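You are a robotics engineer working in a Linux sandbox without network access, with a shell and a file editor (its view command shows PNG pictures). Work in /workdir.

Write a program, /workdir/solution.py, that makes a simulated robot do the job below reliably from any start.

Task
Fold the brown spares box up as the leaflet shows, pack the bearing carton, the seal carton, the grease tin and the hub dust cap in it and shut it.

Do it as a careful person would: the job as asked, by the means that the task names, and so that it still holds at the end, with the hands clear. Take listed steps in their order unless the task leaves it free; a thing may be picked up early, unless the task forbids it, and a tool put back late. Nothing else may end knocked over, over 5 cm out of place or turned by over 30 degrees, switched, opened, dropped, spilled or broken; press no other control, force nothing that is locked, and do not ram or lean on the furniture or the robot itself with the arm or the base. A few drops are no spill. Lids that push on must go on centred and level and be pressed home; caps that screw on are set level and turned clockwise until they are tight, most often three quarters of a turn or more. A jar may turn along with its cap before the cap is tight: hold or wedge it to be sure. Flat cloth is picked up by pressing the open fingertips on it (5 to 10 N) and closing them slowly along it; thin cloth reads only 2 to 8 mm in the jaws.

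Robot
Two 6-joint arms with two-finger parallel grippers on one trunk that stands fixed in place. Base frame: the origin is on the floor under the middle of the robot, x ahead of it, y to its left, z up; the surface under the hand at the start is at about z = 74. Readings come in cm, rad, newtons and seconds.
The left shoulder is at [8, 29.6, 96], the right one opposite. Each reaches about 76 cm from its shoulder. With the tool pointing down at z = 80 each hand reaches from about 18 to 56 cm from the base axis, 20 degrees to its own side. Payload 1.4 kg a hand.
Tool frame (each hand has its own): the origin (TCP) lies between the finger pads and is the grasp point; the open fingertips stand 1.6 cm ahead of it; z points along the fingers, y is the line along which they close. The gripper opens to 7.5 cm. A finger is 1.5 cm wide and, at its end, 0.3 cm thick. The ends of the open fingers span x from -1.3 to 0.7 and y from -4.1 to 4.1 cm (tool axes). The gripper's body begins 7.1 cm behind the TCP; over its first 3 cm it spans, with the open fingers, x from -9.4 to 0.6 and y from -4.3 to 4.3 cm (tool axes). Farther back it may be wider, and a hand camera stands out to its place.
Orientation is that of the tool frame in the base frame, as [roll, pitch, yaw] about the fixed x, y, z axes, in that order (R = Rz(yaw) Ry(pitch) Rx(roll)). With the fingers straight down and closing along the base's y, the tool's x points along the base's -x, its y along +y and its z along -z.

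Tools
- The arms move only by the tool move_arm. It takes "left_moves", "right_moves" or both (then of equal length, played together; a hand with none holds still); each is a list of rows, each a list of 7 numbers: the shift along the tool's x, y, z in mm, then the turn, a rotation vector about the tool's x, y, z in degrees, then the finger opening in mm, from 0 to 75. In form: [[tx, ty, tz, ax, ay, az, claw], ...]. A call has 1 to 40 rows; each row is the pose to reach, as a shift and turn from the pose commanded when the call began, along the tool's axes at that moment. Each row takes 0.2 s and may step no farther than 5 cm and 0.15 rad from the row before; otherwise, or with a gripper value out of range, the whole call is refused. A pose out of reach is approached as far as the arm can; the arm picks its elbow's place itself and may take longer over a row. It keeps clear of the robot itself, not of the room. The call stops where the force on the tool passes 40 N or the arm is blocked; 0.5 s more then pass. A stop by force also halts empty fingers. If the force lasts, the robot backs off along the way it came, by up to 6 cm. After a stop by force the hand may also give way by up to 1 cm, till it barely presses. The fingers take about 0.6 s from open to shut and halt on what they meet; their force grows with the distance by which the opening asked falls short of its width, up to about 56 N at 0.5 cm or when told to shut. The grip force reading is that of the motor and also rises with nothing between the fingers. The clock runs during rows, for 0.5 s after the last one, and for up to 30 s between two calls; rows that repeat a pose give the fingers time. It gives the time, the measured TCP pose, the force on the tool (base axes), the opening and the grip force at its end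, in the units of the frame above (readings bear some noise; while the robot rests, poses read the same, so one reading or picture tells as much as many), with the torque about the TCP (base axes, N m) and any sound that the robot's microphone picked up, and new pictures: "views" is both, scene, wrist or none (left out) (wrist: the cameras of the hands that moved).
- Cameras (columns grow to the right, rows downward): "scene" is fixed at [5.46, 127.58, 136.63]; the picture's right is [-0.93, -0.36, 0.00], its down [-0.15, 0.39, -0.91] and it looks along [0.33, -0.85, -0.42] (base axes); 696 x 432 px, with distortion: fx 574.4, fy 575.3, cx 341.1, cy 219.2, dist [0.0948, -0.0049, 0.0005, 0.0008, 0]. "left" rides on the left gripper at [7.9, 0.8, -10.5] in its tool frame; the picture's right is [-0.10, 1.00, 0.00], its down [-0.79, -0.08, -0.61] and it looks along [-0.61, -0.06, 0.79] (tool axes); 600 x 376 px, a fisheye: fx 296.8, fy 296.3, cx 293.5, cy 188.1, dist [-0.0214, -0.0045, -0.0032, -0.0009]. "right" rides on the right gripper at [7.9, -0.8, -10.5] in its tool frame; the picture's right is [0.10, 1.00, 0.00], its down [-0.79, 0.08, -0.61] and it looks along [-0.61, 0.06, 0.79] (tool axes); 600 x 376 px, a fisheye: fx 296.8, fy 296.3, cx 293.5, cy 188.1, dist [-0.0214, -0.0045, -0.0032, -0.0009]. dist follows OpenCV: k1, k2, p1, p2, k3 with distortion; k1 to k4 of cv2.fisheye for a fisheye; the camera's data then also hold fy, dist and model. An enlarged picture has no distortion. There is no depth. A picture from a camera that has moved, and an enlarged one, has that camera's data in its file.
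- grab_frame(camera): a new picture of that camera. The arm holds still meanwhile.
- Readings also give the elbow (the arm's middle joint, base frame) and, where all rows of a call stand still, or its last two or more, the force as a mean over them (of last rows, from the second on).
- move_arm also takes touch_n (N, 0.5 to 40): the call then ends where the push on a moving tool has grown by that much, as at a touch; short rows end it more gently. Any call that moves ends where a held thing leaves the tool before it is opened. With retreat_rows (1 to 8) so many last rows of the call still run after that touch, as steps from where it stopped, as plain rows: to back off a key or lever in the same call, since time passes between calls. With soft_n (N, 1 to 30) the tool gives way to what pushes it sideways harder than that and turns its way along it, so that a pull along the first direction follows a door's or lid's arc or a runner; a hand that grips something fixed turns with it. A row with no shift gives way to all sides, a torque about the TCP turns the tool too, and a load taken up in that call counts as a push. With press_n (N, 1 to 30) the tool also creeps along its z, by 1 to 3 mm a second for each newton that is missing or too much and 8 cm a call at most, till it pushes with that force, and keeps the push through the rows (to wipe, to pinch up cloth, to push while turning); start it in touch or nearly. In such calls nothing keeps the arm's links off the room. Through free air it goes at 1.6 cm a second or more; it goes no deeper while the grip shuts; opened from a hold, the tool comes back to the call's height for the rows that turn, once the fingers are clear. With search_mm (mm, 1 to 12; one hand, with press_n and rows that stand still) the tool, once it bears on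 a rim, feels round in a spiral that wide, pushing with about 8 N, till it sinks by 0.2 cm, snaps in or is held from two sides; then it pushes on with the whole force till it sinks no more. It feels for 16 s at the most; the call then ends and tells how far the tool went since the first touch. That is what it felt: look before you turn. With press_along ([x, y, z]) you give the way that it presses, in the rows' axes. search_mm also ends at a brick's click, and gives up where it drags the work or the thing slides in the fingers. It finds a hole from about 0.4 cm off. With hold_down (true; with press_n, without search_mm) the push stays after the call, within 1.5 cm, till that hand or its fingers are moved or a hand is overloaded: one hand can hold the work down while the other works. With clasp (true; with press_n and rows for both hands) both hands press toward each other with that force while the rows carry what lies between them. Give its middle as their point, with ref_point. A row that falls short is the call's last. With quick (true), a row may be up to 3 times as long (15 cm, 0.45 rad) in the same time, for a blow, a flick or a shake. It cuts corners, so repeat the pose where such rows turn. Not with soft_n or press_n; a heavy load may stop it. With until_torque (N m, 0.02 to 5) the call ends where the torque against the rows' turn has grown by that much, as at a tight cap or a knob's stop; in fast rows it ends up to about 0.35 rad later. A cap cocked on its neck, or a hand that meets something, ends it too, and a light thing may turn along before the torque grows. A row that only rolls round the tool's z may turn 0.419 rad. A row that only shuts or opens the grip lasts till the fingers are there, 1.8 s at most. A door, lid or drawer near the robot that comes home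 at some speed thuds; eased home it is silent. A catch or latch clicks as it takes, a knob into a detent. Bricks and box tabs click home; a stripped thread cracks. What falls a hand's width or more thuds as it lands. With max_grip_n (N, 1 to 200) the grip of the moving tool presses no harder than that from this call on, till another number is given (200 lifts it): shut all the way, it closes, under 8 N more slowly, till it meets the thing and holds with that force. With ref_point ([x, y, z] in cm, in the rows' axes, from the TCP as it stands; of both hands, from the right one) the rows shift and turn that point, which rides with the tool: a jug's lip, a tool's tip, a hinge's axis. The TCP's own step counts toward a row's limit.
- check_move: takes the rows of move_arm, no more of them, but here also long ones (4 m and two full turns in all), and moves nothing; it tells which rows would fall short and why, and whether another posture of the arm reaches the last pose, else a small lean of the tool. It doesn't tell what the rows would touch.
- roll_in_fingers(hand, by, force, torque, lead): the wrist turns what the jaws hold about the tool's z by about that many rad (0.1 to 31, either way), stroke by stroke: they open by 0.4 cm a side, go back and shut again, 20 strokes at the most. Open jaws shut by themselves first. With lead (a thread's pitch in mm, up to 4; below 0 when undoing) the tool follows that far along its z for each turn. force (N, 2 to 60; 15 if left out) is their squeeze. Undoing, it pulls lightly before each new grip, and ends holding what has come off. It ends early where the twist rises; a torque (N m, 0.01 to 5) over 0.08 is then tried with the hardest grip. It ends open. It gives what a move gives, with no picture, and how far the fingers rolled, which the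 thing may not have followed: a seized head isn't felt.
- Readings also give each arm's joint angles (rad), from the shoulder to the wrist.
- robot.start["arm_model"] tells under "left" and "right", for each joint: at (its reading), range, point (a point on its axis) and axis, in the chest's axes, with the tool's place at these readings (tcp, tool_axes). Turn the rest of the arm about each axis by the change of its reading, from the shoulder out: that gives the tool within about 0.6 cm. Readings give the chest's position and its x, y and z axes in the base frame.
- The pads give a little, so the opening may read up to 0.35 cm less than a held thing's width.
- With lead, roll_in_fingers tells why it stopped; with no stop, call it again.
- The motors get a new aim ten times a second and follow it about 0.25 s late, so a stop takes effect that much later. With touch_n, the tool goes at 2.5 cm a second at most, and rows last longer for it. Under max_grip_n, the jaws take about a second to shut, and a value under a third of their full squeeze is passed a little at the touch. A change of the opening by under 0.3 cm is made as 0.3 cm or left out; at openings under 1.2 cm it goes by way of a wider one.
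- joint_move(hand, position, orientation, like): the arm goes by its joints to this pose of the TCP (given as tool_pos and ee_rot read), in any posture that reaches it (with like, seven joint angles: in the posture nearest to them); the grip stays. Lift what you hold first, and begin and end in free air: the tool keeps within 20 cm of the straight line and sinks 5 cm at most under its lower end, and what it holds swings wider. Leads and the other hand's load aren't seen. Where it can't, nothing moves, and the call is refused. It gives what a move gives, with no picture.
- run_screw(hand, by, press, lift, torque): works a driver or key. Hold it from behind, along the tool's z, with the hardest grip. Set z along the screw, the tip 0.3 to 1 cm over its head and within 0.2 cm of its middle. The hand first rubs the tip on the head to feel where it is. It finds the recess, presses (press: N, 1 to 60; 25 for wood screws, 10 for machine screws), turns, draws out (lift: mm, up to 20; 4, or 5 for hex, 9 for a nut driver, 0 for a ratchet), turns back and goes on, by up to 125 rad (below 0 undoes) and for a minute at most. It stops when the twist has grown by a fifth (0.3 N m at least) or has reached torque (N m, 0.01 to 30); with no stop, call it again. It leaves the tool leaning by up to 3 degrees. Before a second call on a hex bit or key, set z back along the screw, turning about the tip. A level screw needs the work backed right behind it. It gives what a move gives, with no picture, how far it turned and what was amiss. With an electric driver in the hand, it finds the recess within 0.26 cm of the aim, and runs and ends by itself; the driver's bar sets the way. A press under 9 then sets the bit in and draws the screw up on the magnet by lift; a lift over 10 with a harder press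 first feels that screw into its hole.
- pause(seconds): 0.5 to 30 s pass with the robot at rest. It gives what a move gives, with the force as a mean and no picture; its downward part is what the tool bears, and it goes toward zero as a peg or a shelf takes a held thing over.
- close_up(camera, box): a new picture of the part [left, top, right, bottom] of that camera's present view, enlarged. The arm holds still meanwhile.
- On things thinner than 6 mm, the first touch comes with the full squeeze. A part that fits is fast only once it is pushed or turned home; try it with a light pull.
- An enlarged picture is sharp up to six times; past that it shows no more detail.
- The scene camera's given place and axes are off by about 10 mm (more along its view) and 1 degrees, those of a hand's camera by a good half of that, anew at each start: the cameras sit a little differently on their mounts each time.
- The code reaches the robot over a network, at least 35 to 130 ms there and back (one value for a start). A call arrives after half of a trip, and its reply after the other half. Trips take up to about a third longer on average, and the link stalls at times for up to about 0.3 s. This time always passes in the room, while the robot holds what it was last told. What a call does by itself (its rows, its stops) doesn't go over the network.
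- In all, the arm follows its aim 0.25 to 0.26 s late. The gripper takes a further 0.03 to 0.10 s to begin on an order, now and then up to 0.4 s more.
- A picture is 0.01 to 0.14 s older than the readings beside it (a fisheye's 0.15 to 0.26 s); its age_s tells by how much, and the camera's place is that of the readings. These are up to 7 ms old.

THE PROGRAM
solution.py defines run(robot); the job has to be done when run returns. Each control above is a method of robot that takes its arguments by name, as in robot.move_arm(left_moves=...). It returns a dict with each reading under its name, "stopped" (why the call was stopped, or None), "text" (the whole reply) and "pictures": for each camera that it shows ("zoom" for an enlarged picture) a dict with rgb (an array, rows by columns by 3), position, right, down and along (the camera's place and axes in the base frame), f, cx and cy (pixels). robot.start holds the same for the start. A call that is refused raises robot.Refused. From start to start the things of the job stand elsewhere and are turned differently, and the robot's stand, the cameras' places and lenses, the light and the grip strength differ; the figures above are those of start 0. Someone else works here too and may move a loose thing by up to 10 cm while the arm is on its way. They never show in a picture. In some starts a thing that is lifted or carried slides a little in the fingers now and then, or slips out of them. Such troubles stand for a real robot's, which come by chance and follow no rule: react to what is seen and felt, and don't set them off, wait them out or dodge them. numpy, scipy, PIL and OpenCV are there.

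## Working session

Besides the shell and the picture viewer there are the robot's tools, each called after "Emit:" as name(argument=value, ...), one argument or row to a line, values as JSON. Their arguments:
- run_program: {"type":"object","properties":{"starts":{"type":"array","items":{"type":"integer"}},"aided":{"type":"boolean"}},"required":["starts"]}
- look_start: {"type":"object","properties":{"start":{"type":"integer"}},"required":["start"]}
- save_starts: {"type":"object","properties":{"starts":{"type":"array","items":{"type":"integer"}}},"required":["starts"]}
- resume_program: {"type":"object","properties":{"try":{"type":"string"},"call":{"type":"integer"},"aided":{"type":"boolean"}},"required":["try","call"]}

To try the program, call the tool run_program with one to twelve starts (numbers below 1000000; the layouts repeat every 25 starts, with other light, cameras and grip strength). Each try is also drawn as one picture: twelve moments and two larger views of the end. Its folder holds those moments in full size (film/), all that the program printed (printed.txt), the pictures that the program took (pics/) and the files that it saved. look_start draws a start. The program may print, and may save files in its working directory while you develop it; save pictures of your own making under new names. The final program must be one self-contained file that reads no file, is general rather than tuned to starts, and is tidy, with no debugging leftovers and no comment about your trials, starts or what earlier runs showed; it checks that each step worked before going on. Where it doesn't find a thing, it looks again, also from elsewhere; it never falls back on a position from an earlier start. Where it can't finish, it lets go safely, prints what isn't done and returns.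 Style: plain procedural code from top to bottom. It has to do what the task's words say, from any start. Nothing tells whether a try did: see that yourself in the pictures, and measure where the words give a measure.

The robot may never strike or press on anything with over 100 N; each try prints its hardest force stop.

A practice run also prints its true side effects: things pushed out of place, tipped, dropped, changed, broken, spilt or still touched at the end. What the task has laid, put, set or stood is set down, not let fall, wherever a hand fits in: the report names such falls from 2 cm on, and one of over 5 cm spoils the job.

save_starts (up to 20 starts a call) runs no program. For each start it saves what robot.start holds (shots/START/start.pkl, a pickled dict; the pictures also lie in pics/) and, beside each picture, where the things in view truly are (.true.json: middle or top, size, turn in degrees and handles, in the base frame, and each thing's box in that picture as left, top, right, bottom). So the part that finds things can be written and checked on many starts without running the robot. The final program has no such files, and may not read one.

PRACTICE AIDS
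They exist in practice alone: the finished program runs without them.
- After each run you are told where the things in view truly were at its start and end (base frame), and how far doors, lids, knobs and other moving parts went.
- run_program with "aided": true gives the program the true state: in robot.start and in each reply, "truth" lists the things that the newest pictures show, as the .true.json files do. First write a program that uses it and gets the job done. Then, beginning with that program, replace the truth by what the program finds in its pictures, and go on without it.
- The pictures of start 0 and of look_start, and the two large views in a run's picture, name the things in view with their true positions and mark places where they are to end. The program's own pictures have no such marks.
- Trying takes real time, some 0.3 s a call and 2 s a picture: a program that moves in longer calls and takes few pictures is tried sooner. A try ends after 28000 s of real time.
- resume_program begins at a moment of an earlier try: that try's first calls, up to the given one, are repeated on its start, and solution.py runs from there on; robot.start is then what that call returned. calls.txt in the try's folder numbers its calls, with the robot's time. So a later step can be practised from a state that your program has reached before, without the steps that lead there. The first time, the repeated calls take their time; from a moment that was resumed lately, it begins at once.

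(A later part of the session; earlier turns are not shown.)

```bash
cd /workdir; sed -n 1,480p solution.py
```

```text
"""Fold the brown spares box as its leaflet shows, pack the four parts and shut it.

Lengths are in cm. The box frame has its origin on the table under the middle of the floor panel,
y toward the lid and x toward the side wall that is nearer to the robot. It is left-handed when the
lid lies to the robot's left, so that both cases are the same with the hands swapped.
"""
import re
from itertools import product

import cv2
import numpy as np
from scipy.ndimage import gaussian_filter, map_coordinates, median_filter
from scipy.optimize import least_squares
from scipy.spatial import cKDTree
from scipy.spatial.distance import cdist
from scipy.spatial.transform import Rotation

TABLE, BODY_FRONT, BODY_TOP, FAR_LIMIT = 74.0, 15.5, 89.5, 70.0
HANDS = ("left", "right")
SIDE = {"left": 1, "right": -1}
OTHER = {"left": "right", "right": "left"}
STATE = {}
ARM = {}


class Failed(Exception):
    """A step could not be done."""


# ---------------------------------------------------------------- geometry

def turn(vector):
    return cv2.Rodrigues(np.asarray(vector, float))[0]


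def turn_vector(matrix):
    return Rotation.from_matrix(matrix).as_rotvec()


def about(axis, degrees):
    return turn(unit(axis) * np.radians(degrees))


def unit(vector):
    return np.asarray(vector, float) / np.linalg.norm(vector)


def pose(position, rotation=np.eye(3)):
    matrix = np.eye(4)
    matrix[:3, :3], matrix[:3, 3] = rotation, position
    return matrix


def nudge(six):
    return pose(six[:3], turn(six[3:]))


def inverse(matrix):
    return pose(-matrix[:3, :3].T @ matrix[:3, 3], matrix[:3, :3].T)


def carry(matrix, points):
    return np.asarray(points, float) @ matrix[:3, :3].T + matrix[:3, 3]


def blend(a, b, share):
    return pose(a[:3, 3] + share * (b[:3, 3] - a[:3, 3]),
                a[:3, :3] @ turn(share * turn_vector(a[:3, :3].T @ b[:3, :3])))


def raised(tool, height):
    return pose(height * Z) @ tool


def backed(tool, distance):
    return tool @ pose(-distance * Z)


def gap(a, b):
    """Distance and angle (rad) between two poses."""
    return np.linalg.norm(a[:3, 3] - b[:3, 3]), np.linalg.norm(turn_vector(a[:3, :3].T @ b[:3, :3]))


def on_table(x, y, yaw):
    return pose([x, y, TABLE], about(Z, yaw))


def wrap(degrees):
    return (degrees + 180) % 360 - 180


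X, Y, Z = np.eye(3)
DOWN = np.diag([-1.0, 1.0, -1.0])

# ---------------------------------------------------------------- arm model

JOINT_RANGE = np.array([[-2.58, 3.01], [-1.53, 2.05], [0.45, 3.05], [-1.535, 1.535], [0.04, 3.1], [-2.059, 2.059]])
STIFFNESS = np.array([80.0, 80.0, 80.0, 10.0, 10.0, 10.0])
MOST_TRAIL = 13.8  # the arm counts as blocked when the tool trails its command by 15 cm
# Expected size of each error of an arm: foot (6), joint zeros (6), hand on the wrist (6), play (6), sag (6).
ERROR_SIZE = np.r_[[0.5] * 3, [0.012] * 3, [0.012] * 6, [1.2] * 3, [0.06] * 3, [0.002] * 6,
                   0.0, 0.002, 0.002, 0.012, 0.012, 0.0] + 1e-6
# Balls (x, y, z, radius) that hold the hand behind its fingers, in the tool frame.
HAND_BALLS = np.array([(x, y, -7.8, 1.3) for x in (-0.8, -4.4, -8) for y in (-4, -1.4, 1.4, 4)] +
                      [(-4.4, 0, -10, 3), (-4.4, 0, -13.3, 3), (-4.4, 0, -16.6, 3.8), (1.5, 0, -11, 1.8), (4.8, 0, -11.2, 1.6),
                       (8.3, 0, -11.5, 1.8)])


def joint_lines(hand):
    """A point on each joint's axis, the axis and the joint's reading with the upper arm upright and the tool down."""
    s = SIDE[hand]
    return [((6, 30 * s, 92), -s * Z, 0), ((8, 30 * s, 96), Y, 0), ((8, 30 * s, 122.4), Y, np.pi / 2),
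            ((32.5, 30 * s, 128.4), Y, np.pi / 2), ((32.5, 30 * s, 121), s * X, np.pi / 2), ((32.5, 30 * s, 117.5), s * Z, 0)]


def chain(hand, q):
    """Tool pose and joint axes (point, direction) of the ideal arm."""
    link, axes = np.eye(4), []
    for (point, axis, zero), angle in zip(joint_lines(hand), q):
        axes.append((carry(link, point), link[:3, :3] @ axis))
        rotation = turn(axis * (angle - zero))
        link = link @ pose(point - rotation @ point, rotation)
    return link @ pose([28.1, 30 * SIDE[hand], 104.37], DOWN), axes


def joint_angles(hand, tool):
    """Joint angles of the ideal arm for a tool pose; the elbow is stretched where it is too far."""
    s = SIDE[hand]
    wrist = carry(tool, [-4.4, 0, -16.63]) - [6, 30 * s, 96]
    heading = np.arctan2(wrist[1], wrist[0])
    back = turn(-heading * Z)
    wrist, x, z = back @ wrist, back @ tool[:3, 0], back @ tool[:3, 2]
    link = unit([z[0], 0, z[2]])
    reach = wrist - 7.4 * link - 2 * X
    upper, fore = 26.4, np.hypot(24.5, 6)
    bend = np.arccos(np.clip((reach[0] ** 2 + reach[2] ** 2 - upper ** 2 - fore ** 2) / (2 * upper * fore), -1, 1))
    q2 = np.arctan2(reach[0], reach[2]) - np.arctan2(fore * np.sin(bend), upper + fore * np.cos(bend))
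    q3 = bend + np.arctan2(6, 24.5)
    q4 = np.arctan2(link[0], link[2]) % (2 * np.pi) - q2 - q3
    x0 = np.array([link[2], 0, -link[0]])
    return np.array([-s * heading, q2, q3, q4, np.pi / 2 + s * np.arcsin(z[1]),
                     -s * np.arctan2(x @ np.cross(z, x0), x @ x0)])


def slack(q):
    """How far the joints are from their ends (rad)."""
    return min(np.min(q - JOINT_RANGE[:, 0]), np.min(JOINT_RANGE[:, 1] - q))


def bearing(hand, point):
    return np.degrees(np.arctan2(point[1] - 30 * SIDE[hand], point[0] - 6))


def span(hand, point):
    return np.hypot(point[0] - 6, point[1] - 30 * SIDE[hand])


def gravity_load(tool, axes):
    wrist = carry(tool, [-4.4, 0, -16.63])
    masses = [((axes[1][0] + axes[2][0]) / 2, 1.4, 2), ((axes[2][0] + axes[3][0]) / 2, 1.0, 3),
              ((axes[3][0] + wrist) / 2, 0.45, 4), (wrist + 5 * tool[:3, 2], 1.0, 6)]
    return np.array([sum(0.0981 * mass * ((at[0] - point[0]) * axis[1] - (at[1] - point[1]) * axis[0])
                         for at, mass, link in masses if link > j) for j, (point, axis) in enumerate(axes)])


def leverage(hand, q, point):
    """Joint torques (N m) for each newton along the base axes at a point of the tool."""
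    tool, axes = chain(hand, q)
    return np.array([np.cross(axis, carry(tool, point) - at) for at, axis in axes]) / 100


def give(hand, q, point, push):
    """How far the joints (rad) and the tool (cm) give way when a point of the tool pushes with a force."""
    bend = leverage(hand, q, point) @ push / STIFFNESS
    return bend, gap(chain(hand, q)[0], chain(hand, q + bend)[0])[0]


def true_tool(hand, q, lean, errors=None):
    """Where the tool really is at joint readings q, the joints having last moved the way of lean."""
    e = ARM[hand]["errors"] if errors is None else errors
    foot, wrist = pose([6, 30 * SIDE[hand], 92]), pose([-4.4, 0, -12])
    bent = q + e[6:12] + (e[18:24] - 0.002) * lean + e[24:30] * gravity_load(*chain(hand, q))
    return foot @ nudge(e[:6]) @ inverse(foot) @ chain(hand, bent)[0] @ wrist @ nudge(e[12:18]) @ inverse(wrist)


def solve(hand, target):
    """Joint readings at which the real tool is at the target."""
    ideal = target @ ARM[hand]["warp"]
    for _ in range(3):
        q = joint_angles(hand, ideal)
        ARM[hand]["warp"] = inverse(true_tool(hand, q, 0)) @ chain(hand, q)[0]
        ideal = target @ ARM[hand]["warp"]
    return joint_angles(hand, ideal)


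def read_tool(hand):
    reading = STATE["reading"]
    return pose(reading[hand + "_tool_pos"], Rotation.from_euler("xyz", reading[hand + "_ee_rot"]).as_matrix())


def read_joints(hand):
    return joint_angles(hand, read_tool(hand))


def read_lean(hand):
    return np.tanh((joint_angles(hand, ARM[hand]["command"]) - read_joints(hand)) / 0.006)


def tool_now(hand):
    return true_tool(hand, read_joints(hand), read_lean(hand))


def opening(hand):
    return STATE["reading"][hand + "_opening"]


# ---------------------------------------------------------------- motion

def call(name, **arguments):
    try:
        reply = getattr(STATE["robot"], name)(**arguments)
    except STATE["robot"].Refused as refusal:
        raise Failed(f"{name} was refused: {refusal}")
    if "time_s" in reply:
        STATE["reading"] = reply
    STATE["clicks"] += sum(line.count("click") for line in re.findall(r"heard:.*", reply["text"]))
    return reply


def start_arms(robot):
    STATE.update(robot=robot, reading=robot.start, clicks=0)
    for hand in HANDS:
        ARM[hand] = dict(errors=np.zeros(30), warp=np.eye(4), command=read_tool(hand), aim=read_tool(hand),
                         q=read_joints(hand), lean=np.zeros(6), grip=10 * min(opening(hand), 7.5),
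                         push=np.zeros(3), touch=1.6 * Z, load=np.zeros((0, 4)),
                         friction=np.array([0.005, 0.016, 0.012, 0.011, 0.009, 0.009]), lost=False, stops=0)


def play(tracks, may_stop=False, **options):
    """Run joint tracks {hand: [(q, grip, push), ...]}, one row per entry, leading each joint by its friction and load."""
    length = max(len(track) for track in tracks.values())
    rows = {}
    for hand, track in tracks.items():
        arm, rows[hand] = ARM[hand], []
        for q, grip, push in track + track[-1:] * (length - len(track)):
            arm["lean"] = np.clip(arm["lean"] + (q - arm["q"]) / 0.002, -1, 1)
            arm["q"], arm["grip"], arm["push"] = q, grip, push
            led = q + (arm["friction"] + 0.002 - arm["errors"][18:24]) * arm["lean"]
            if push.any():
                bend, trail = give(hand, q, arm["touch"], push)
                led = led + bend * min(1, MOST_TRAIL / trail)
            rows[hand].append((chain(hand, np.clip(led, *JOINT_RANGE.T))[0], grip))
        arm["row"] = rows[hand][-1]
    done = 0
    while done < length:
        for hand in HANDS:  # a stop also ends the push of the hand that holds the work down
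            if hand not in rows and ARM[hand]["push"].any() and gap(ARM[hand]["command"], ARM[hand]["row"][0])[0] > 0.1:
                rows[hand] = [ARM[hand]["row"]] * length
        steps, reached, at = {hand: [] for hand in rows}, [], {hand: ARM[hand]["command"] for hand in rows}
        for i in range(done, length):
            parts = int(max(max(np.divide(gap(at[hand], rows[hand][i][0]), (4.8, 0.145))) for hand in rows)) + 1
            reached += [i] * (parts - 1) + [i + 1]
            for hand in rows:
                goal, grip = rows[hand][i]
                steps[hand] += [(blend(at[hand], goal, (k + 1) / parts), grip) for k in range(parts)]
                at[hand] = goal
        moves = {}
        for hand in steps:
            shifts = [(inverse(ARM[hand]["command"]) @ goal, grip) for goal, grip in steps[hand][:40]]
            moves[hand + "_moves"] = [[*map(float, 10 * shift[:3, 3]), *map(float, np.degrees(turn_vector(shift[:3, :3]))),
                                       float(grip)] for shift, grip in shifts]
            ARM[hand]["command"] = steps[hand][:40][-1][0]
        reply = call("move_arm", views="none", **moves, **options)
        done, stop = reached[:40][-1], reply["stopped"] or ""
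        if stop or "out of reach" in reply["text"]:
            for hand in HANDS if stop else steps:
                ARM[hand].update(command=read_tool(hand), lost=True)
            row = re.search(r"row (\d+)", stop)
            if "held thing left" in stop and row:
                done = reached[min(int(row[1]), len(reached)) - 1]
                continue
            for hand in tracks:
                ARM[hand]["stops"] += np.linalg.norm(ARM[hand]["push"]) > 20 and "force" in stop
                ARM[hand].update(aim=tool_now(hand), q=read_joints(hand), push=np.zeros(3))
            if may_stop:
                return
            raise Failed("a move was cut short: " + (stop or "out of reach"))


def find_command(hand):
    """After a stop the commanded pose is known only roughly: set it anew, in free air."""
    if ARM[hand]["lost"]:
        command = ARM[hand]["command"]
        call("joint_move", hand=hand, position=command[:3, 3].tolist(),
             orientation=Rotation.from_matrix(command[:3, :3]).as_euler("xyz").tolist())
        ARM[hand]["lost"] = False


def go(paths, speed=8.0, rest=0, **options):
    """Follow straight lines through {hand: [pose or (pose, grip, push), ...]} at speed cm/s, the hands in step."""
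    tracks = {hand: [] for hand in paths}
    now = {hand: (ARM[hand]["aim"], ARM[hand]["grip"], ARM[hand]["push"]) for hand in paths}
    for i in range(max(map(len, paths.values()))):
        goals = {}
        for hand, path in paths.items():
            goal = path[min(i, len(path) - 1)]
            goal = goal if isinstance(goal, tuple) else (goal,)
            goals[hand] = goal + now[hand][len(goal):]
        lengths = [max(*np.multiply(gap(now[hand][0], goal), (1, 14)), abs(grip - now[hand][1]) / 20,
                       np.linalg.norm(push - now[hand][2]) / 8) for hand, (goal, grip, push) in goals.items()]
        count = max(1, int(np.ceil(max(lengths) / (0.2 * speed) - 1e-6)))
        for hand, (goal, grip, push) in goals.items():
            for share in np.arange(1, count + 1) / count:
                q = solve(hand, blend(now[hand][0], goal, share))
                if slack(q) < -0.12:
                    raise Failed(f"the {hand} hand is at the end of its reach")
                tracks[hand].append((q, now[hand][1] + share * (grip - now[hand][1]), now[hand][2] + share * (push - now[hand][2])))
        now = goals
    for hand in paths:
        ARM[hand]["aim"] = now[hand][0]
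    play({hand: track + track[-1:] * rest for hand, track in tracks.items()}, **options)


def finger_balls(width):
    """Balls (x, y, z, radius) that hold the fingers at an opening, in the tool frame."""
    one = np.array([(0, 0.3, 0.9, 0.8), (-0.3, 0.5, -1.2, 1), (-2.3, 0.4, -0.9, 0.8), (-0.5, 0.9, -3.5, 1.3),
                    (-4.4, 0.5, -2.9, 1.1), (-0.8, 1.1, -5.7, 1.5), (-4.4, 1.1, -5.5, 1.6), (-8, 1, -5.2, 1.5)])
    one[:, 1] += width / 2
    return np.vstack([one, one * [1, -1, 1, 1]])


def arm_balls(hand, track, width):
    """Centres (for each row of joint angles) and radii of balls that hold the arm and what it carries."""
    track = np.atleast_2d(track)
    link, links = np.eye(4), []
    for (point, axis, zero), angles in zip(joint_lines(hand), track.T):
        step = np.tile(np.eye(4), (len(track), 1, 1))
        step[:, :3, :3] = Rotation.from_rotvec(np.outer(angles - zero, axis)).as_matrix()
        step[:, :3, 3] = point - step[:, :3, :3] @ point
        link = link @ step
        links.append(link)
    s = SIDE[hand]
    hand_balls = np.vstack([finger_balls(width), HAND_BALLS, ARM[hand]["load"]])
    tool = pose([28.1, 30 * s, 104.37], DOWN) @ inverse(ARM[hand]["warp"])
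    parts = [(1, [(8, 30 * s, z, 4.8) for z in (109, 116, 122.4)]),
             (2, [(8 + 24.5 * share, 30 * s, 122.4 + 6 * share, 4) for share in np.linspace(0.2, 1, 6)]),
             (3, [(32.5, 30 * s, 124.5, 3.4), (35.5, 30 * s, 121, 4), (38.5, 30 * s, 121, 4)]),
             (5, np.c_[carry(tool, hand_balls[:, :3]), hand_balls[:, 3]])]
    centres = [np.einsum("nij,mj->nmi", links[i][:, :3], np.c_[np.array(balls)[:, :3], np.ones(len(balls))]) for i, balls in parts]
    return np.concatenate(centres, 1), np.concatenate([np.array(balls)[:, 3] for _, balls in parts])


def clearance(hand, track, width, things):
    """For each row of joint angles: the least distance to the things, the table, the robot's body and the other arm."""
    centres, radii = arm_balls(hand, track, width)
    others, other_radii = arm_balls(OTHER[hand], ARM[OTHER[hand]]["q"], ARM[OTHER[hand]]["grip"] / 10)
    arms = cdist(centres.reshape(-1, 3), others[0]) - other_radii
    body = np.hypot(np.maximum(centres[..., 0] - BODY_FRONT, 0), np.maximum(centres[..., 2] - BODY_TOP, 0))
    near = [things.query(centres, distance_upper_bound=9)[0] - 0.3, centres[..., 2] - TABLE + 1, body - 1,
            FAR_LIMIT - centres[..., 0], arms.min(1).reshape(body.shape) - 1.5]
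    return np.min(np.min(near, 0) - radii, 1)


def joint_track(stops, step):
    stops = np.array(stops)
    return np.vstack([np.linspace(a, b, int(np.abs(b - a).max() / step) + 1, endpoint=False)
                      for a, b in zip(stops, stops[1:])] + [stops[-1]])


def route(hand, goal, width):
    """Joint angles to pass on the way to a pose, the shortest found that keeps clear of everything."""
    things, random = cKDTree(obstacles()), np.random.default_rng(0)
    begin, end = ARM[hand]["q"], solve(hand, goal)
    if slack(end) < -0.02:
        raise Failed(f"a pose is out of the {hand} hand's reach")
    width = max(width, ARM[hand]["grip"] / 10)
    first, last = clearance(hand, [begin, end], width, things)

    def above(q, height):
        return joint_angles(hand, raised(chain(hand, q)[0], height))

    def spare(stops):
        track = joint_track(stops, 0.04)
        travel = 0.04 * np.arange(len(track))
        wanted = np.minimum(2.0, np.minimum(first + 5 * travel, last + 5 * travel[::-1]) - 0.3)
        return np.min(clearance(hand, track, width, things) - wanted)

    ways = [[begin, end]]
    for up, down in product((0, 5, 12, 20), repeat=2):
        ways.append([begin, above(begin, up), above(end, down), end])
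    for _ in range(400):
        up, down = random.choice((0, 5, 12), 2)
        middle = begin + random.uniform(0.2, 0.8) * (end - begin) + random.normal(0, (0.4, 0.3, 0.3, 0.4, 0.4, 0.6))
        ways.append([begin, above(begin, up), middle, above(end, down), end])
    ways = [way for way in ways if all(slack(q) > min(0.03, slack(begin), slack(end)) - 0.01 for q in way)]
    ways.sort(key=lambda way: np.linalg.norm(np.diff(way, axis=0) * (3, 3, 2, 1, 1, 0.5), axis=1).sum())
    best = (-99, None)
    for way in ways:
        best = max(best, (spare(way), way), key=lambda entry: entry[0])
        if best[0] >= 0:
            break
    if best[0] < -1.7:
        raise Failed(f"the {hand} arm found no free way")
    return best[1]


def swing(hand, goal, grip=None, rest=1):
    """Move freely to a pose, by the joints and round everything in the way."""
    find_command(hand)
    grip = ARM[hand]["grip"] if grip is None else grip
    track = joint_track(route(hand, goal, grip / 10), 0.09)
    ends = [track[-1] + share * (track[-2] - track[-1]) for share in (0.4, 0.1)] + [track[-1]] * (1 + rest)
    ARM[hand]["aim"] = goal
    play({hand: [(q, grip, np.zeros(3)) for q in [*track[1:-1], *ends]]})
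    if max(np.divide(gap(read_tool(hand), ARM[hand]["command"]), (3.5, 0.12))) > 1:
        ARM[hand]["lost"] = True
        find_command(hand)


def hand_pose(hand, tip, lean_out=0.0, lean_side=0.0, roll=0.0):
    """Fingertips at a point, turned in degrees from pointing down with the camera toward the shoulder."""
    rotation = about(Z, bearing(hand, tip)) @ about(Y, -lean_out) @ about(X, lean_side) @ about(Z, roll) @ DOWN
    return backed(pose(tip, rotation), 1.6)


def rest_pose(hand):
    return hand_pose(hand, [28, 38 * SIDE[hand], 98])


def to_rest(hand):
    if gap(ARM[hand]["aim"], rest_pose(hand))[0] > 2:
        swing(hand, rest_pose(hand), rest=0)


def back_off():
    """Stop pressing, loosen the grips and lift the hands clear of the work."""
    for hand in HANDS:
        ARM[hand].update(touch=1.6 * Z, load=np.zeros((0, 4)))
        tool = tool_now(hand)
        if tool[2, 3] < TABLE + 22:
            grip = min(10 * opening(hand) + 15, 75)
            for path in ([(tool, grip, 0 * Z), tool, backed(tool, 4)], [raised(backed(tool, 4), 5)]):
                try:
                    go({hand: path}, speed=6)
                except Failed as failure:
                    print(failure)


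# ---------------------------------------------------------------- the box as hinged panels

def box_panels():
    """Each panel's parent, the middle of its crease, the way out from the crease, its length and its corners, all flat."""
    def both(half):
        return half + [(-x, y) for x, y in half[::-1]]

    rows = [("floor", None, (0, 0), Y, both([(8.65, -9.15), (8.65, 9.15)])),
            ("front wall", "floor", (0, -9.15), -Y, both([(8.8, -14.47), (8.8, -9.15)])),
            ("wall top", "front wall", (0, -14.47), -Y, both([(8.36, -15.13), (8.8, -14.47)])),
            ("inner wall", "wall top", (0, -15.13), -Y, both([(3.0, -20.24), (3.2, -20.54), (6.33, -20.54), (6.53, -20.24),
                                                              (8.09, -20.24), (8.36, -15.13)])),
            ("back wall", "floor", (0, 9.15), Y, both([(8.63, 9.15), (8.63, 14.46)])),
            ("lid", "back wall", (0, 14.46), Y, both([(8.24, 14.46), (8.24, 31.75)])),
            ("lid flap", "lid", (0, 31.75), Y, both([(7.77, 31.75), (6.57, 36.3)]))]
    for side, s in (("near", 1), ("far", -1)):
        ear = [(9, 8.82), (13.77, 8.82), (13.77, 12.83), (12.77, 14.8), (9, 14.8)]
        wing = [(8.17, 15.14), (9, 15.34), (10, 15.93), (10.9, 16.97), (12.7, 20.13), (12.7, 29.43), (8.17, 31.02)]
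        for name, parent, crease, out, corners in [
                ("side", "floor", (8.65, 0), X, [(8.65, -8.82), (13.95, -8.82), (13.95, 8.82), (8.65, 8.82)]),
                ("front ear", side + " side", (11.4, -8.82), -Y, [(x, -y) for x, y in ear[::-1]]),
                ("back ear", side + " side", (11.4, 8.82), Y, ear), ("lid wing", "lid", (8.17, 24.8), X, wing)]:
            rows.append((f"{side} {name}", parent, (s * crease[0], crease[1]), out * [s, 1, 1],
                         [(s * x, y) for x, y in corners[::s]]))
    panels = {}
    for name, parent, crease, out, corners in rows:
        crease, corners = np.r_[crease, 0.15], np.c_[corners, np.full(len(corners), 0.15)]
        length = 5.11 if name == "inner wall" else np.max((corners - crease) @ out)
        outline = corners[:, :2].astype(np.float32)
        grid = product(*(np.arange(low, high, 1.2) for low, high in zip(outline.min(0), outline.max(0))))
        dots = [(x, y, 0.15) for x, y in grid if cv2.pointPolygonTest(outline, (float(x), float(y)), False) > 0]
        for a, b in zip(corners, np.roll(corners, 1, 0)):
```

```bash
cd /workdir; for r in 4015 4022; do grep -B8 -A8 'out of reach' runs/073_start$r/out.txt | cut -c1-220; echo ------; done; cat dev/L
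```

```text
left_ee_rot: [-3.077, 0.58, 2.361]
left_wrist_force: [0.3, -0.2, 0.0]
left_torque: [-0.01, 0.01, -0.02]
left_opening: 3.01
left_finger_force: 0.0
left_joint angles: [0.054, 0.255, 0.0, 2.407, 0.068, 1.147, -0.656]
left_elbow: [14.59, 29.51, 121.62]

Trying again: a move was cut short: out of reach.
[361] t862 the far lid wing: 31.1,17.7,-135 err 0.1,-0.0,-0.7 sh 0.98 fW=-1(1)
  way near side left [0, 1] -15 4 4.0
  way far side left [0, 1] 0 0 6
    check left [-0.3  0.3  0.9] gain 731
[371] t887 the far lid wing: 30.2,17.9,-135 err 0.1,-0.1,-0.7 sh 0.99 fW=2(1)
  way far lid wing left [0, 1] 14 -3.5 6
    check left [-0.2 -0.1  1. ] gain 1299
    (383) pinched: box 30.7,17.4,-135 fBe=93 fW=61 | l tip(-8.0 20.9 0.1) F(0 0 -12) o4.0
------
left_ee_rot: [-3.136, 0.574, 2.339]
left_wrist_force: [1.3, 0.6, 1.0]
left_torque: [-0.01, 0.04, 0.02]
left_opening: 3.0
left_finger_force: 0.0
left_joint angles: [0.045, 0.241, 0.0, 2.414, 0.051, 1.183, -0.674]
left_elbow: [14.32, 29.59, 121.6]
lef
Trying again: a move was cut short: out of reach.
[372] t879 the far lid wing: 31.6,18.0,-134 err 0.4,0.1,-1.0 sh 0.98 fW=-2(nan)
  way near side left [0, 1] -15 4 3.9
  way far side left [0, 1] 0 0 6
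    check left [-0.2 -0.1  0.3] gain 927
[382] t905 the far lid wing: 30.2,17.8,-135 err 0.3,0.1,-1.3 sh 0.98 fW=-0(1)
  way far lid wing left [0, 1] 14 -3.5 6
    check left [-0.4 -0.1  1.3] gain 1397
    (394) pinched: box 30.7,18.0,-134 nBe=93 fBe=90 inn=91 fW=61 | l tip(-8.0 21.1 0.1) F(0 0 -12) o4.0
------
#!/usr/bin/env python3
# dev/L run first last : calls of a run
import sys,glob,pickle,numpy as np
sys.path.insert(0,'/workdir/dev')
from sol import *
d=pickle.load(open(glob.glob(f'/workdir/runs/{sys.argv[1]}*')[0]+'/log.pkl','rb'))
g=lambda v,n=1:' '.join(f'{x:.{n}f}' for x in v)
for e in d['log']:
    if int(sys.argv[2])<=e['n']<=int(sys.argv[3]) and 'time_s' in e['r'] and e['name']!='grab_frame':
        r=e['r']; F=inverse(on_table(*e['box']['place'])@np.diag([e['box']['mirror'],1,1,1])) if len(sys.argv)<5 else np.eye(4)
        for h in HANDS:
            m=e['args'].get(h+'_moves')
            if m or e['args'].get('hand')==h:
                T,A=F@e['tool'][h],F@e['aim'][h]
                print(e['n'],f"t{r['time_s']:.0f}",h[0],len(m or []),'tip',g(carry(T,1.6*Z)),'aim',g(carry(A,1.6*Z)),'rot',g(np.degrees(turn_vector(T[:3,:3]@A[:3,:3].T)),0),'F',g(F[:3,:3]@r[h+'_wrist_force'],0),'o',r[h+'_opening'],'q',g(np.delete(r[h+'_joint angles'],2),2),(r['stopped'] or '')[:60])
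```

```bash
cd /workdir; sed -n 1183,1565p solution.py
```

```text
    go({hand: [(tool, 0, 0 * Z), raised(tool, 1), raised(backed(tool, 7), 1)]})


# ---------------------------------------------------------------- sliding the box to where the hands reach a step best

SIDES = ("near side", "far side")
# Where the box lies (x, y, turn) for each step, for a lid that lies to the right.
STATIONS = FOR_SIDES, FOR_FRONT, FOR_WINGS, FOR_LID = (42, -3, 134), (40, 5.2, 167), (30.3, 18, 226), (39, 2.5, 202)


def change_to(station):
    """The slide and turn that bring the box to a station."""
    x, y, yaw = station
    change = np.array([x, y, yaw] if BOX["mirror"] > 0 else [x, -y, 180 - yaw]) - BOX["place"]
    return np.r_[change[:2], wrap(change[2])]


def swept_ground():
    """Points on the table that the box passes over on its way through all the stations."""
    stops = [BOX["place"]] + [BOX["place"] + change_to(station) for station in STATIONS]
    flat = np.vstack([panel["dots"] for panel in PANELS.values()])
    return cKDTree(np.vstack([carry(box_frame(place), flat)[:, :2] for a, b in zip(stops, stops[1:]) for place in np.linspace(a, b, 8)]))


def is_at(station):
    """Whether the box lies at a station. When something was just out of reach, it has to lie there more exactly."""
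    change, share = change_to(station), 0.3 if STATE.pop("out of reach", False) else 1
    return np.linalg.norm(change[:2]) < 2 * share and abs(change[2]) < 4.5 * share


def slide_flat(change):
    """Press a fingertip on each end of the flat blank and slide it along the table."""
    spots = [[(0, -17.7), (11.4, -12), (-11.4, -12), (0, -11.8)], [(0, 34), (-10.4, 26), (10.4, 26), (0, 28), (0, 20)]]
    dots, paths = box_dots(), {}
    for share in (1, 0.7, 0.4):
        places, paths = [BOX["place"] + part * change for part in np.linspace(0, share, 7)], {}
        for hand, choices in zip(BOX["hands"], spots):
            for spot in choices:
                tips = [carry(box_frame(place), (*spot, 0.3)) for place in places]
                path = [hand_pose(hand, tip, np.clip(2.5 * (span(hand, tip) - 40), 0, 40)) for tip in tips]
                if hand not in paths and min(room(hand, tool, dots) for tool in path) > 1:
                    paths[hand] = path
        if len(paths) == 2:
            break
    else:
        raise Failed("the flat box is out of reach")
    to_rest(HANDS[1])
    for hand, path in paths.items():
        swing(hand, raised(path[0], 4), 0)
    go({hand: [raised(path[0], 1), path[0], (path[0], 0, -8 * Z)] for hand, path in paths.items()}, speed=4)
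    for hand, path in paths.items():
        ways = np.gradient([tool[:3, 3] for tool in path], axis=0)
        paths[hand] = [(tool, 0, 3.5 * way / (np.linalg.norm(way) + 0.1) - 8 * Z) for tool, way in zip(path, ways)]
    go(paths, speed=6, rest=2)
    go({hand: [(path[-1][0], 0, 0 * Z), raised(path[-1][0], 5)] for hand, path in paths.items()})
    BOX["place"] = BOX["place"] + 0.85 * share * change


def slide_to(station, handles=SIDES):
    """Slide the box to a station: by a side wall, once one stands. In a locked box it is eased outward, out of the wing's way."""
    change, outward = change_to(station), 3 * (BOX["angles"]["front wall"] > 82)
    handles = [name for name in handles if BOX["angles"][name] > 55]
    if not handles:
        return slide_flat(change)
    places, ways = [BOX["place"] + share * change for share in np.linspace(0, 1, 9)], []
    for name in handles:
        at, tilt = on_panel(name, BOX["angles"][name], 2), min(BOX["angles"][name], 88) - 90 - outward
        ways.append(dict(best_way(name, [(at, tilt), (at + 5 * Z, tilt)], places[::4], (0, 15, -15, 30)), at=at, tilt=tilt))
    way = max(ways, key=lambda way: way["score"])
    hand, tool = way["hand"], astride(way, way["at"], way["tilt"])
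    come_over(way, raised(backed(tool, 3.5), 2), 35)
    go({hand: [backed(tool, 3.5), tool, (tool, 0)]}, speed=6, rest=2, max_grip_n=200)
    expect_card(hand)
    path = [box_frame(place) @ inverse(box_frame()) @ tool for place in places]
    BOX["place"] = places[-1]
    go({hand: [raised(tool, 0.15) for tool in path] + path[-1:]}, speed=9, rest=2)
    go({hand: [(path[-1], 30), backed(path[-1], 5)]})


# ---------------------------------------------------------------- folding a panel whose neighbour lies on the table

def pinch_up(name):
    """Press one fingertip on the neighbour, close the other on the panel's edge and tilt the hand, which lifts the edge.

    Tells whether the edge was felt between the fingers all the way up."""
    length, edge, start = PANELS[name]["length"], on_panel(name, 0, 0), on_panel(name, 0, 3.5)
    way = best_way(name, [(on_panel(name, 57, length / 2), 57), (start + 5 * Z, -5), (start, -5)], [BOX["place"]], (0, 8, -8, 14, 20), 26)
    hand, inward, width, shut = way["hand"], -from_box(way["out"]), length + 1.15, 10 * length - 7
    wide, firm, held_to = width + 0.8, 26 - 2 * min(ARM[hand]["stops"], 2), 0

    def at(height, tilt, width, inside):
        return astride(way, edge - (inside + 0.16) * way["out"] + height * Z, tilt, inner_tip(way, width))

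    come_over(way, at(5.5, -5, wide, width), 10 * wide)
    ARM[hand]["touch"] = inner_tip(way, 3)
    go({hand: [at(1.2, -5, wide, width)]})
    go({hand: [at(0.5, -4.5, wide, width)] + [(at(0.4, -3.5, wide, width), 10 * wide, -push * Z) for push in (6, 13, 19, firm - 3)]},
       speed=3, rest=1)
    go({hand: [(at(0.4, -3.5, width, width), shut)]}, speed=30, rest=5, max_grip_n=20)
    for tilt, press, push, rest in ((3, firm, 7, 0), (11, firm, 7, 0), (20, firm, 5, 3), (21, 18, 2, 3), (22, 13, 0, 3),
                                    (40, 20, 1, 0), (57, 14, 0, 1), (30, 12, 0, 0)):
        width = opening(hand)
        if tilt in (21, 22) and width < shut / 10 + 0.7:
            continue  # the fingertip has slid into the crease already
        ARM[hand]["touch"] = inner_tip(way, width)
        go({hand: [(at(0.3, tilt, width, width + 0.008 * min(tilt, 44)), shut, push * inward - press * Z)]}, speed=4, rest=rest)
        if STATE["reading"][hand + "_finger_force"] < 2.5 and opening(hand) < shut / 10 + 0.25:
            break
        held_to = max(held_to, tilt)
    width = opening(hand)
    go({hand: [(at(0.3, tilt, width, width + 0.3), 10 * width + 2, -8 * Z), (at(0.3, tilt, width + 1.5, width + 0.3), 10 * width + 15),
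               (at(0.4, tilt, width + 1.5, width + 0.3), 10 * width + 15, 0 * Z), at(4.5, 10, width + 1.5, width + 0.3)]}, speed=6)
    ARM[hand]["touch"] = 1.6 * Z
    return held_to == 57


def lift(name):
    """Tell whether a panel stands high enough to be taken by its faces, and pinch it up if not.

    A small angle is hard to see, so after one good pinch or two poor ones the panel gets the benefit of the doubt."""
    if BOX["angles"][name] > (7 if BOX["pinched"][name] >= 1 else 33):
        BOX["angles"][name] = max(BOX["angles"][name], 24)
        return True
    BOX["pinched"][name] += 1 if pinch_up(name) else 0.5
    return False


def face_grip(name, way, angle):
    """Pose that holds a panel by its faces at an angle; below 68 degrees the jaws scissor it."""
    tilt = max(angle - 90, -22)
    across = 2.0 * np.sin(np.radians(90 + tilt - angle))
    return astride(way, on_panel(name, angle, 2.0) + across / 2 * slant(way["out"], 90 + tilt), tilt)


def grip_and_bend(name, way, most):
    """Take a lifted panel by its faces and bend it to the angle most."""
    hand, begin, press = way["hand"], BOX["angles"][name], -6 * Z
    tool, width = face_grip(name, way, begin), 20 * np.sin(np.radians(max(68 - begin, 0)))
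    come_over(way, raised(backed(tool, 2.5), 3), width + 16)
    BOX["pinched"][name] = 0
    go({hand: [backed(tool, 2.5), tool]}, speed=5, rest=1)
    go({hand: [(tool, width + 3), (tool, 0, press / 2)]}, speed=4, rest=1, max_grip_n=20)
    go({hand: [(face_grip(name, way, angle), 0, press) for angle in np.linspace(begin, max(begin, 68), 7)[1:]]},
       speed=4, rest=2, max_grip_n=200)
    expect_card(hand)
    go({hand: [face_grip(name, way, angle) for angle in np.linspace(max(begin, 68), most, 10)[1:]]}, speed=7, rest=3)
    expect_card(hand)


def crease(name):
    """Bend a lifted panel right over and bear down on it, so that it springs back only to upright: a wing a little past it."""
    begin, (most, last, force) = BOX["angles"][name], (150, 93, 24) if name.endswith("side") else (154, 99, 18)
    first = (on_panel(name, begin, 1.2), max(begin - 90, -22))
    spots = [(on_panel(name, most, 2), most - 90), (first[0] + 4 * Z, first[1]), first, (on_panel(name, 105, 2), 15)]
    way = best_way(name, spots, [BOX["place"]], (0, 15, -15, 30))
    hand, inward = way["hand"], -from_box(way["out"])
    grip_and_bend(name, way, most)
    tool = face_grip(name, way, most)
    go({hand: [(tool, 0, 6 * inward - 15 * Z), (tool, 0, 7 * inward - force * Z)]}, speed=5, rest=25, may_stop=True)
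    go({hand: [(tool, 0, -6 * Z)]})
    *path, tool = [face_grip(name, way, angle) for angle in np.linspace(most, last, 6)[1:]]
    go({hand: [*path, tool, (tool, 0, 0 * Z), (tool, 35), tool, backed(tool, 4)]})
    BOX["angles"].update({other: -17 for other, panel in PANELS.items() if panel["parent"] == name}, **{name: most - 62})


# ---------------------------------------------------------------- the ears

def ear_grip(name, angle, flip):
    """Pose that holds an ear by its faces from above, the camera toward the ear's end (flip 1) or its crease (-1)."""
    panel = PANELS[name]
    frame = panel_frames({**BOX["angles"], name: angle, panel["parent"]: 87})[name]
    up = PANELS[panel["parent"]]["out"]
    at = carry(frame, panel["crease"] + (3.8 + 0.5 * flip) * panel["out"] + 0.8 * up)
    return aim_at(at, frame[:3, :3] @ -up, flip * frame[:3, :3] @ panel["out"])


def turn_ear(name, hand):
    """Roll an ear inward and keep it there a while, so that it springs back only as far as its wall's place."""
    most = 162 if "back" in name else 152
    begin, dots, best = BOX["angles"][name], box_dots(), (0, 0)
    for flip in (1, -1):
        for angle in np.linspace(begin, most, 60):
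            if room(hand, ear_grip(name, angle, flip), dots) < -1.2:
                break
            best = max(best, (angle, flip))
    most, flip = best
    if most < 125:
        raise Failed(f"the {name} is out of reach")
    tool = ear_grip(name, begin, flip)
    swing(hand, raised(tool, 4.5), 32)
    go({hand: [backed(tool, 2.5), tool, (tool, 0)]}, speed=6, rest=2, max_grip_n=200)
    expect_card(hand)
    go({hand: [ear_grip(name, angle, flip) for angle in np.linspace(begin, most, 16)[1:]]}, speed=9, rest=25)
    BOX["angles"][name] = most - 65
    *path, tool = [ear_grip(name, angle, flip) for angle in np.linspace(most, most - 63, 7)[1:]]
    go({hand: [*path, tool, (tool, 24), tool, backed(tool, 5)]}, speed=9)


def turn_ears(names, hand):
    """Turn ears in with one hand while the other holds the end of the box that is on its own side."""
    holder = OTHER[hand]
    at = np.array([0, -11 if holder == BOX["hands"][0] else 29, 0.3])
    to_rest(hand)
    hold_down(holder, at, 10, slant(-at[1] * Y, 20), carry(inverse(box_frame()), [6, 30 * SIDE[holder], TABLE]) - at, check=True)
    for name in names:
        turn_ear(name, hand)
    let_go(holder)


# ---------------------------------------------------------------- the front wall

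LATCHED = {"front wall": 90, "wall top": 84, "inner wall": 96, "near front ear": 90, "far front ear": 90}


def front_way(shift):
    return dict(hand=BOX["hands"][0], out=-Y, toward=-X, lean=0, shift=shift)


def hold_floor():
    hold_down(BOX["hands"][1], (1.5, 2.8, 0.3), 22, slant(-Y, 25), X)


def raise_front():
    """Bend the inner wall over, then pull the front wall upright by it."""
    way = front_way(0)
    hand = way["hand"]

    def grip(front, total):
        frame = panel_frames({**BOX["angles"], "front wall": front, "wall top": 0, "inner wall": total - front})["inner wall"]
        return astride(way, carry(frame, [0, -18.24, 0.15]), total - 90)

    grip_and_bend("inner wall", way, 120)
    go({hand: [(grip(0, total), 0, 0 * Z) for total in (110, 100)]})
    BOX["angles"]["inner wall"] = 100
    hold_floor()
    for low, high, push in ((0, 30, 4 * Z), (30, 88, 4 * from_box(Y) + 4 * Z)):
        go({hand: [(grip(front, 100 + front / 22), 0, push) for front in np.linspace(low, high, 7)[1:]]}, speed=6, rest=1)
    tool = grip(55, 112)
    go({hand: [(grip(77, 107), 0, 0 * Z), grip(66, 109), tool, (tool, 45), tool, backed(tool, 4.5)]})
    BOX["angles"].update({"front wall": 40, "inner wall": 56})
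    let_go(OTHER[hand])


def roll_over():
    """Push the front wall upright with one finger, roll the inner wall down with the other and press till the tabs click."""
    way, inward = front_way(-4), from_box(Y)
    hand = way["hand"]

    def at(y, z, tilt, width, push=0, down=0, lean=0):
        tool = astride(dict(way, lean=lean), np.array([0, y - 9.15, z]), tilt, outer_tip(way, width))
        return tool, 10 * width, push * inward - down * Z

    def rolled(angle, push, down):
        cos, sin = np.cos(np.radians(angle)), np.sin(np.radians(angle))
        outer = np.array([-0.56, 3.0])
        across = np.array([-0.52 - 3.2 * cos + 0.31 * sin, 6.11 + 3.2 * sin + 0.31 * cos]) - outer
        return at(*outer, -np.degrees(np.arctan2(across[1], across[0])), np.linalg.norm(across) - 0.32, push, down)

    to_rest(OTHER[hand])
    swing(hand, at(-9, 13, -35, 5)[0], 50, rest=2)
    check_box(hand)
    hold_floor()
    go({hand: [at(-11, 9, -45, 5), at(-10, 3.2, -52, 5), at(-6, 3.2, -52, 5, 1), at(-3, 3.2, -52, 5, 1, 1)]})
    go({hand: [rolled(160, 1, 2)] + [rolled(angle, 0, 5 if angle < 200 else 8) for angle in range(170, 230, 10)]}, speed=4, rest=2)
    go({hand: [at(-0.4, 2.7, -5, 2.2, 1, 8)]}, speed=3, rest=1)
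    go({hand: [(at(-0.3, 2.6, 0, 0.96)[0], 0, -8 * Z)]}, speed=3, rest=4, max_grip_n=200)
    STATE["clicks"] = 0
    if opening(hand) < 1.3:
        tool = at(-0.3, 1.3, 0, 0.96, lean=-18)[0]
        go({hand: [(at(-0.3, 1.8, 0, 0.96, lean=-10)[0], 13, -3 * Z)]}, speed=4, rest=1)
        ARM[hand]["touch"] = np.array([-8.5, 0, -6.1])
        go({hand: [(tool, 13, -force * Z) for force in (8, 18, 25)]}, speed=3, rest=2)
        seating = 2  # strokes of the jaws that follow the clicks and work the tabs right down
        for grip in (7.5, 7, 6, 0, 0, 0):
            if seating:
                clicked = STATE["clicks"] >= 2
                go({hand: [(tool, 0 if clicked else grip)]}, speed=30, rest=5)
                go({hand: [(tool, 13)]}, speed=30, rest=5)
                seating -= clicked
        go({hand: [(tool, 13, 0 * Z)]}, speed=5)
        ARM[hand]["touch"] = 1.6 * Z
    tool = ARM[hand]["aim"]
    go({hand: [(tool, 30, 0 * Z), raised(tool, 9)]})
    if STATE["clicks"]:
        BOX["angles"].update(LATCHED)
    let_go(OTHER[hand])


# ---------------------------------------------------------------- the back wall and the lid

def raise_lid():
    """Take the flap and by it fold the lid's crease, then the back wall's, then the flap's own."""
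    holder, hand = BOX["hands"]
    way = dict(hand=hand, out=Y, toward=-X, lean=38, shift=0)

    def grip(back, lid, flap, pull=0):
        frames = panel_frames({**BOX["angles"], "back wall": back, "lid": lid, "lid flap": flap})
        tool = astride(way, carry(frames["lid flap"], [0, 34.3, 0.15]), back + lid + flap - 90)
        return tool, 0, pull * from_box(frames["lid"][:3, 1])

    grip_and_bend("lid flap", way, 68)
    go({hand: [grip(0, 0, 68)]})
    BOX["angles"]["lid flap"] = 68
    hold_down(holder, (0, 11.5, 0.3), 15, slant(Y, 20), about(Z, 300) @ X)
    go({hand: [(grip(0, lid, 70 - lid)[0], 0, 2 * Z) for lid in (10, 20, 30, 40, 55)]}, speed=6, rest=1)
    go({hand: [grip(0, 40, 30), grip(0, 22, 48)]}, speed=6)
    BOX["angles"].update({"lid": 22, "lid flap": 48})
    let_go(holder)
    hold_down(holder, (0, -2, 0.3), 22, [0.05, 0.63, -1], -Y)
    go({hand: [grip(0, 35, 35), grip(0, 50, 20), grip(20, 50, 0, 5), grip(45, 42, -15, 4), grip(70, 32, -15, 5), grip(88, 25, -15, 6)]},
       speed=6, rest=2)
    go({hand: [grip(65, 22, -5), grip(45, 18, 15), grip(33, 14, 40), grip(33, 14, 70), grip(33, 14, 105)]}, rest=2)
    tool = grip(36, 18, 55)[0]
    go({hand: [tool, (tool, 35), tool, backed(tool, 5)]})
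    BOX["angles"].update({"back wall": 24, "lid": 23, "lid flap": 51})
    let_go(holder)


def on_top(z, tilt, width, down):
    """Waypoint with one fingertip on the front of the lid and the other over the wall top, which ends the push."""
    way = dict(out=Y, toward=-X, lean=0, shift=0)
    return astride(way, np.array([0, -6.3, z]), tilt, outer_tip(way, width)), 10 * width, -down * Z


def shut_lid():
    """One hand pushes the back wall and the lid over and backs them; the other tucks the flap in and presses the lid home."""
    front, rear = BOX["hands"]
    forward, way = -from_box(Y), dict(out=Y, toward=-X, lean=0, shift=0)
    leaning = dict(way, lean=25)

    def behind(y, z, tilt, width=0, push=0):
        return astride(leaning, np.array([0, y, z]), tilt, inner_tip(leaning, width)), 10 * width, push * forward

    def backing(y, tilt, push):
        return astride(leaning, np.array([0, y, 3.4]), tilt, outer_tip(leaning, 7.3)), 73, push * forward

    def fork(lid, flap, push=0):
        frames = panel_frames({**BOX["angles"], "back wall": 90, "lid": lid, "lid flap": flap})
        lower = carry(frames["lid flap"], [0, 34.75, -0.16])
        across = carry(frames["lid"], [0, 30.25, -0.16]) - lower
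        width = np.linalg.norm(across) - 0.32
        tool = astride(way, lower, np.degrees(np.arctan2(across[2], across[1])), inner_tip(way, width))
        return tool, 10 * width, push * from_box(frames["lid flap"][:3, 2])

    stop = astride(way, np.array([0, -9.6, 3.5]), 55)
    come_over(dict(hand=front), raised(backed(stop, 4), 5), 0)
    swing(rear, behind(26, 7, -55)[0], 0)
    go({front: [backed(stop, 3), stop], rear: [behind(23, 7.3, -63), behind(19, 7.5, -70)]})
    go({front: [stop, (stop, 0, -1.5 * forward)], rear: [behind(14, 8.5, -68, 0, 2), behind(9.2, 10, -68, 0, 2)]}, speed=6, rest=1)
    go({rear: [backing(12, -68, 1), backing(9.6, -66, 2), backing(9.5, -44, 2)]}, speed=4, rest=1)
    go({front: [(backed(stop, 6), 40, 0 * Z), raised(backed(stop, 6), 11), raised(fork(54, 51)[0], 3)]})
    steps = ((63, 51, 0), (65, 78, 2.5), (69, 98, 4.5), (71, 104, 5), (78, 103, 4.5))
    go({front: [fork(*step) for step in steps], rear: [backing(9.5, -44, 1 + 0.6 * step[2]) for step in steps]}, speed=3, rest=1)
    go({front: [on_top(8.9, 20, 3.2, 1), on_top(7, 0, 2.3, 3), on_top(5.8, 0, 2.3, 8)], rear: [backing(9.5, -44, 1)]}, speed=4, rest=3)
    go({front: [on_top(6, 0, 2.3, 0), on_top(14, 0, 2.3, 0), on_top(22, 0, 2.3, 0)],
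        rear: [backing(14, -55, 0), behind(20, 8, -62), behind(26, 7, -55)]})
    BOX["angles"].update({"back wall": 44, "lid": 25})  # the arms keep clear of an open lid till it is seen to be shut


def press_lid():
    hand = BOX["hands"][0]
    come_over(dict(hand=hand), on_top(14, 0, 2.3, 0)[0], 23)
    go({hand: [on_top(7, 0, 2.3, 3), on_top(5.8, 0, 2.3, 8)]}, speed=4, rest=3)
    go({hand: [on_top(6, 0, 2.3, 0), on_top(14, 0, 2.3, 0)]})


# ---------------------------------------------------------------- carrying the parts

def part_grip(place, heading, lean):
    """Pose of jaws round a part that lies on the table, the fingers leaning toward a heading."""
    return backed(pose([place[0], place[1], TABLE + 0.85 + 0.005 * lean], about(Z, heading) @ about(Y, -lean) @ DOWN), 1.1)


def grip_room(hand, tool, dots):
    """How well a grip suits an arm, the way in and out and the room for the open fingers counted."""
    fingers = finger_balls(7.2)
    spare = min(np.min(cdist(carry(backed(tool, back), fingers[:, :3]), dots).min(1) - fingers[:, 3]) for back in (0, 2, 4))
    return min(3, 4 * (spare + 0.5), *(room(hand, near, dots) for near in (tool, raised(tool, 3), backed(tool, 7))))


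def best_grip(name):
    """The margin, heading and lean of the best grip on a part."""
    part = PARTS[name]
```

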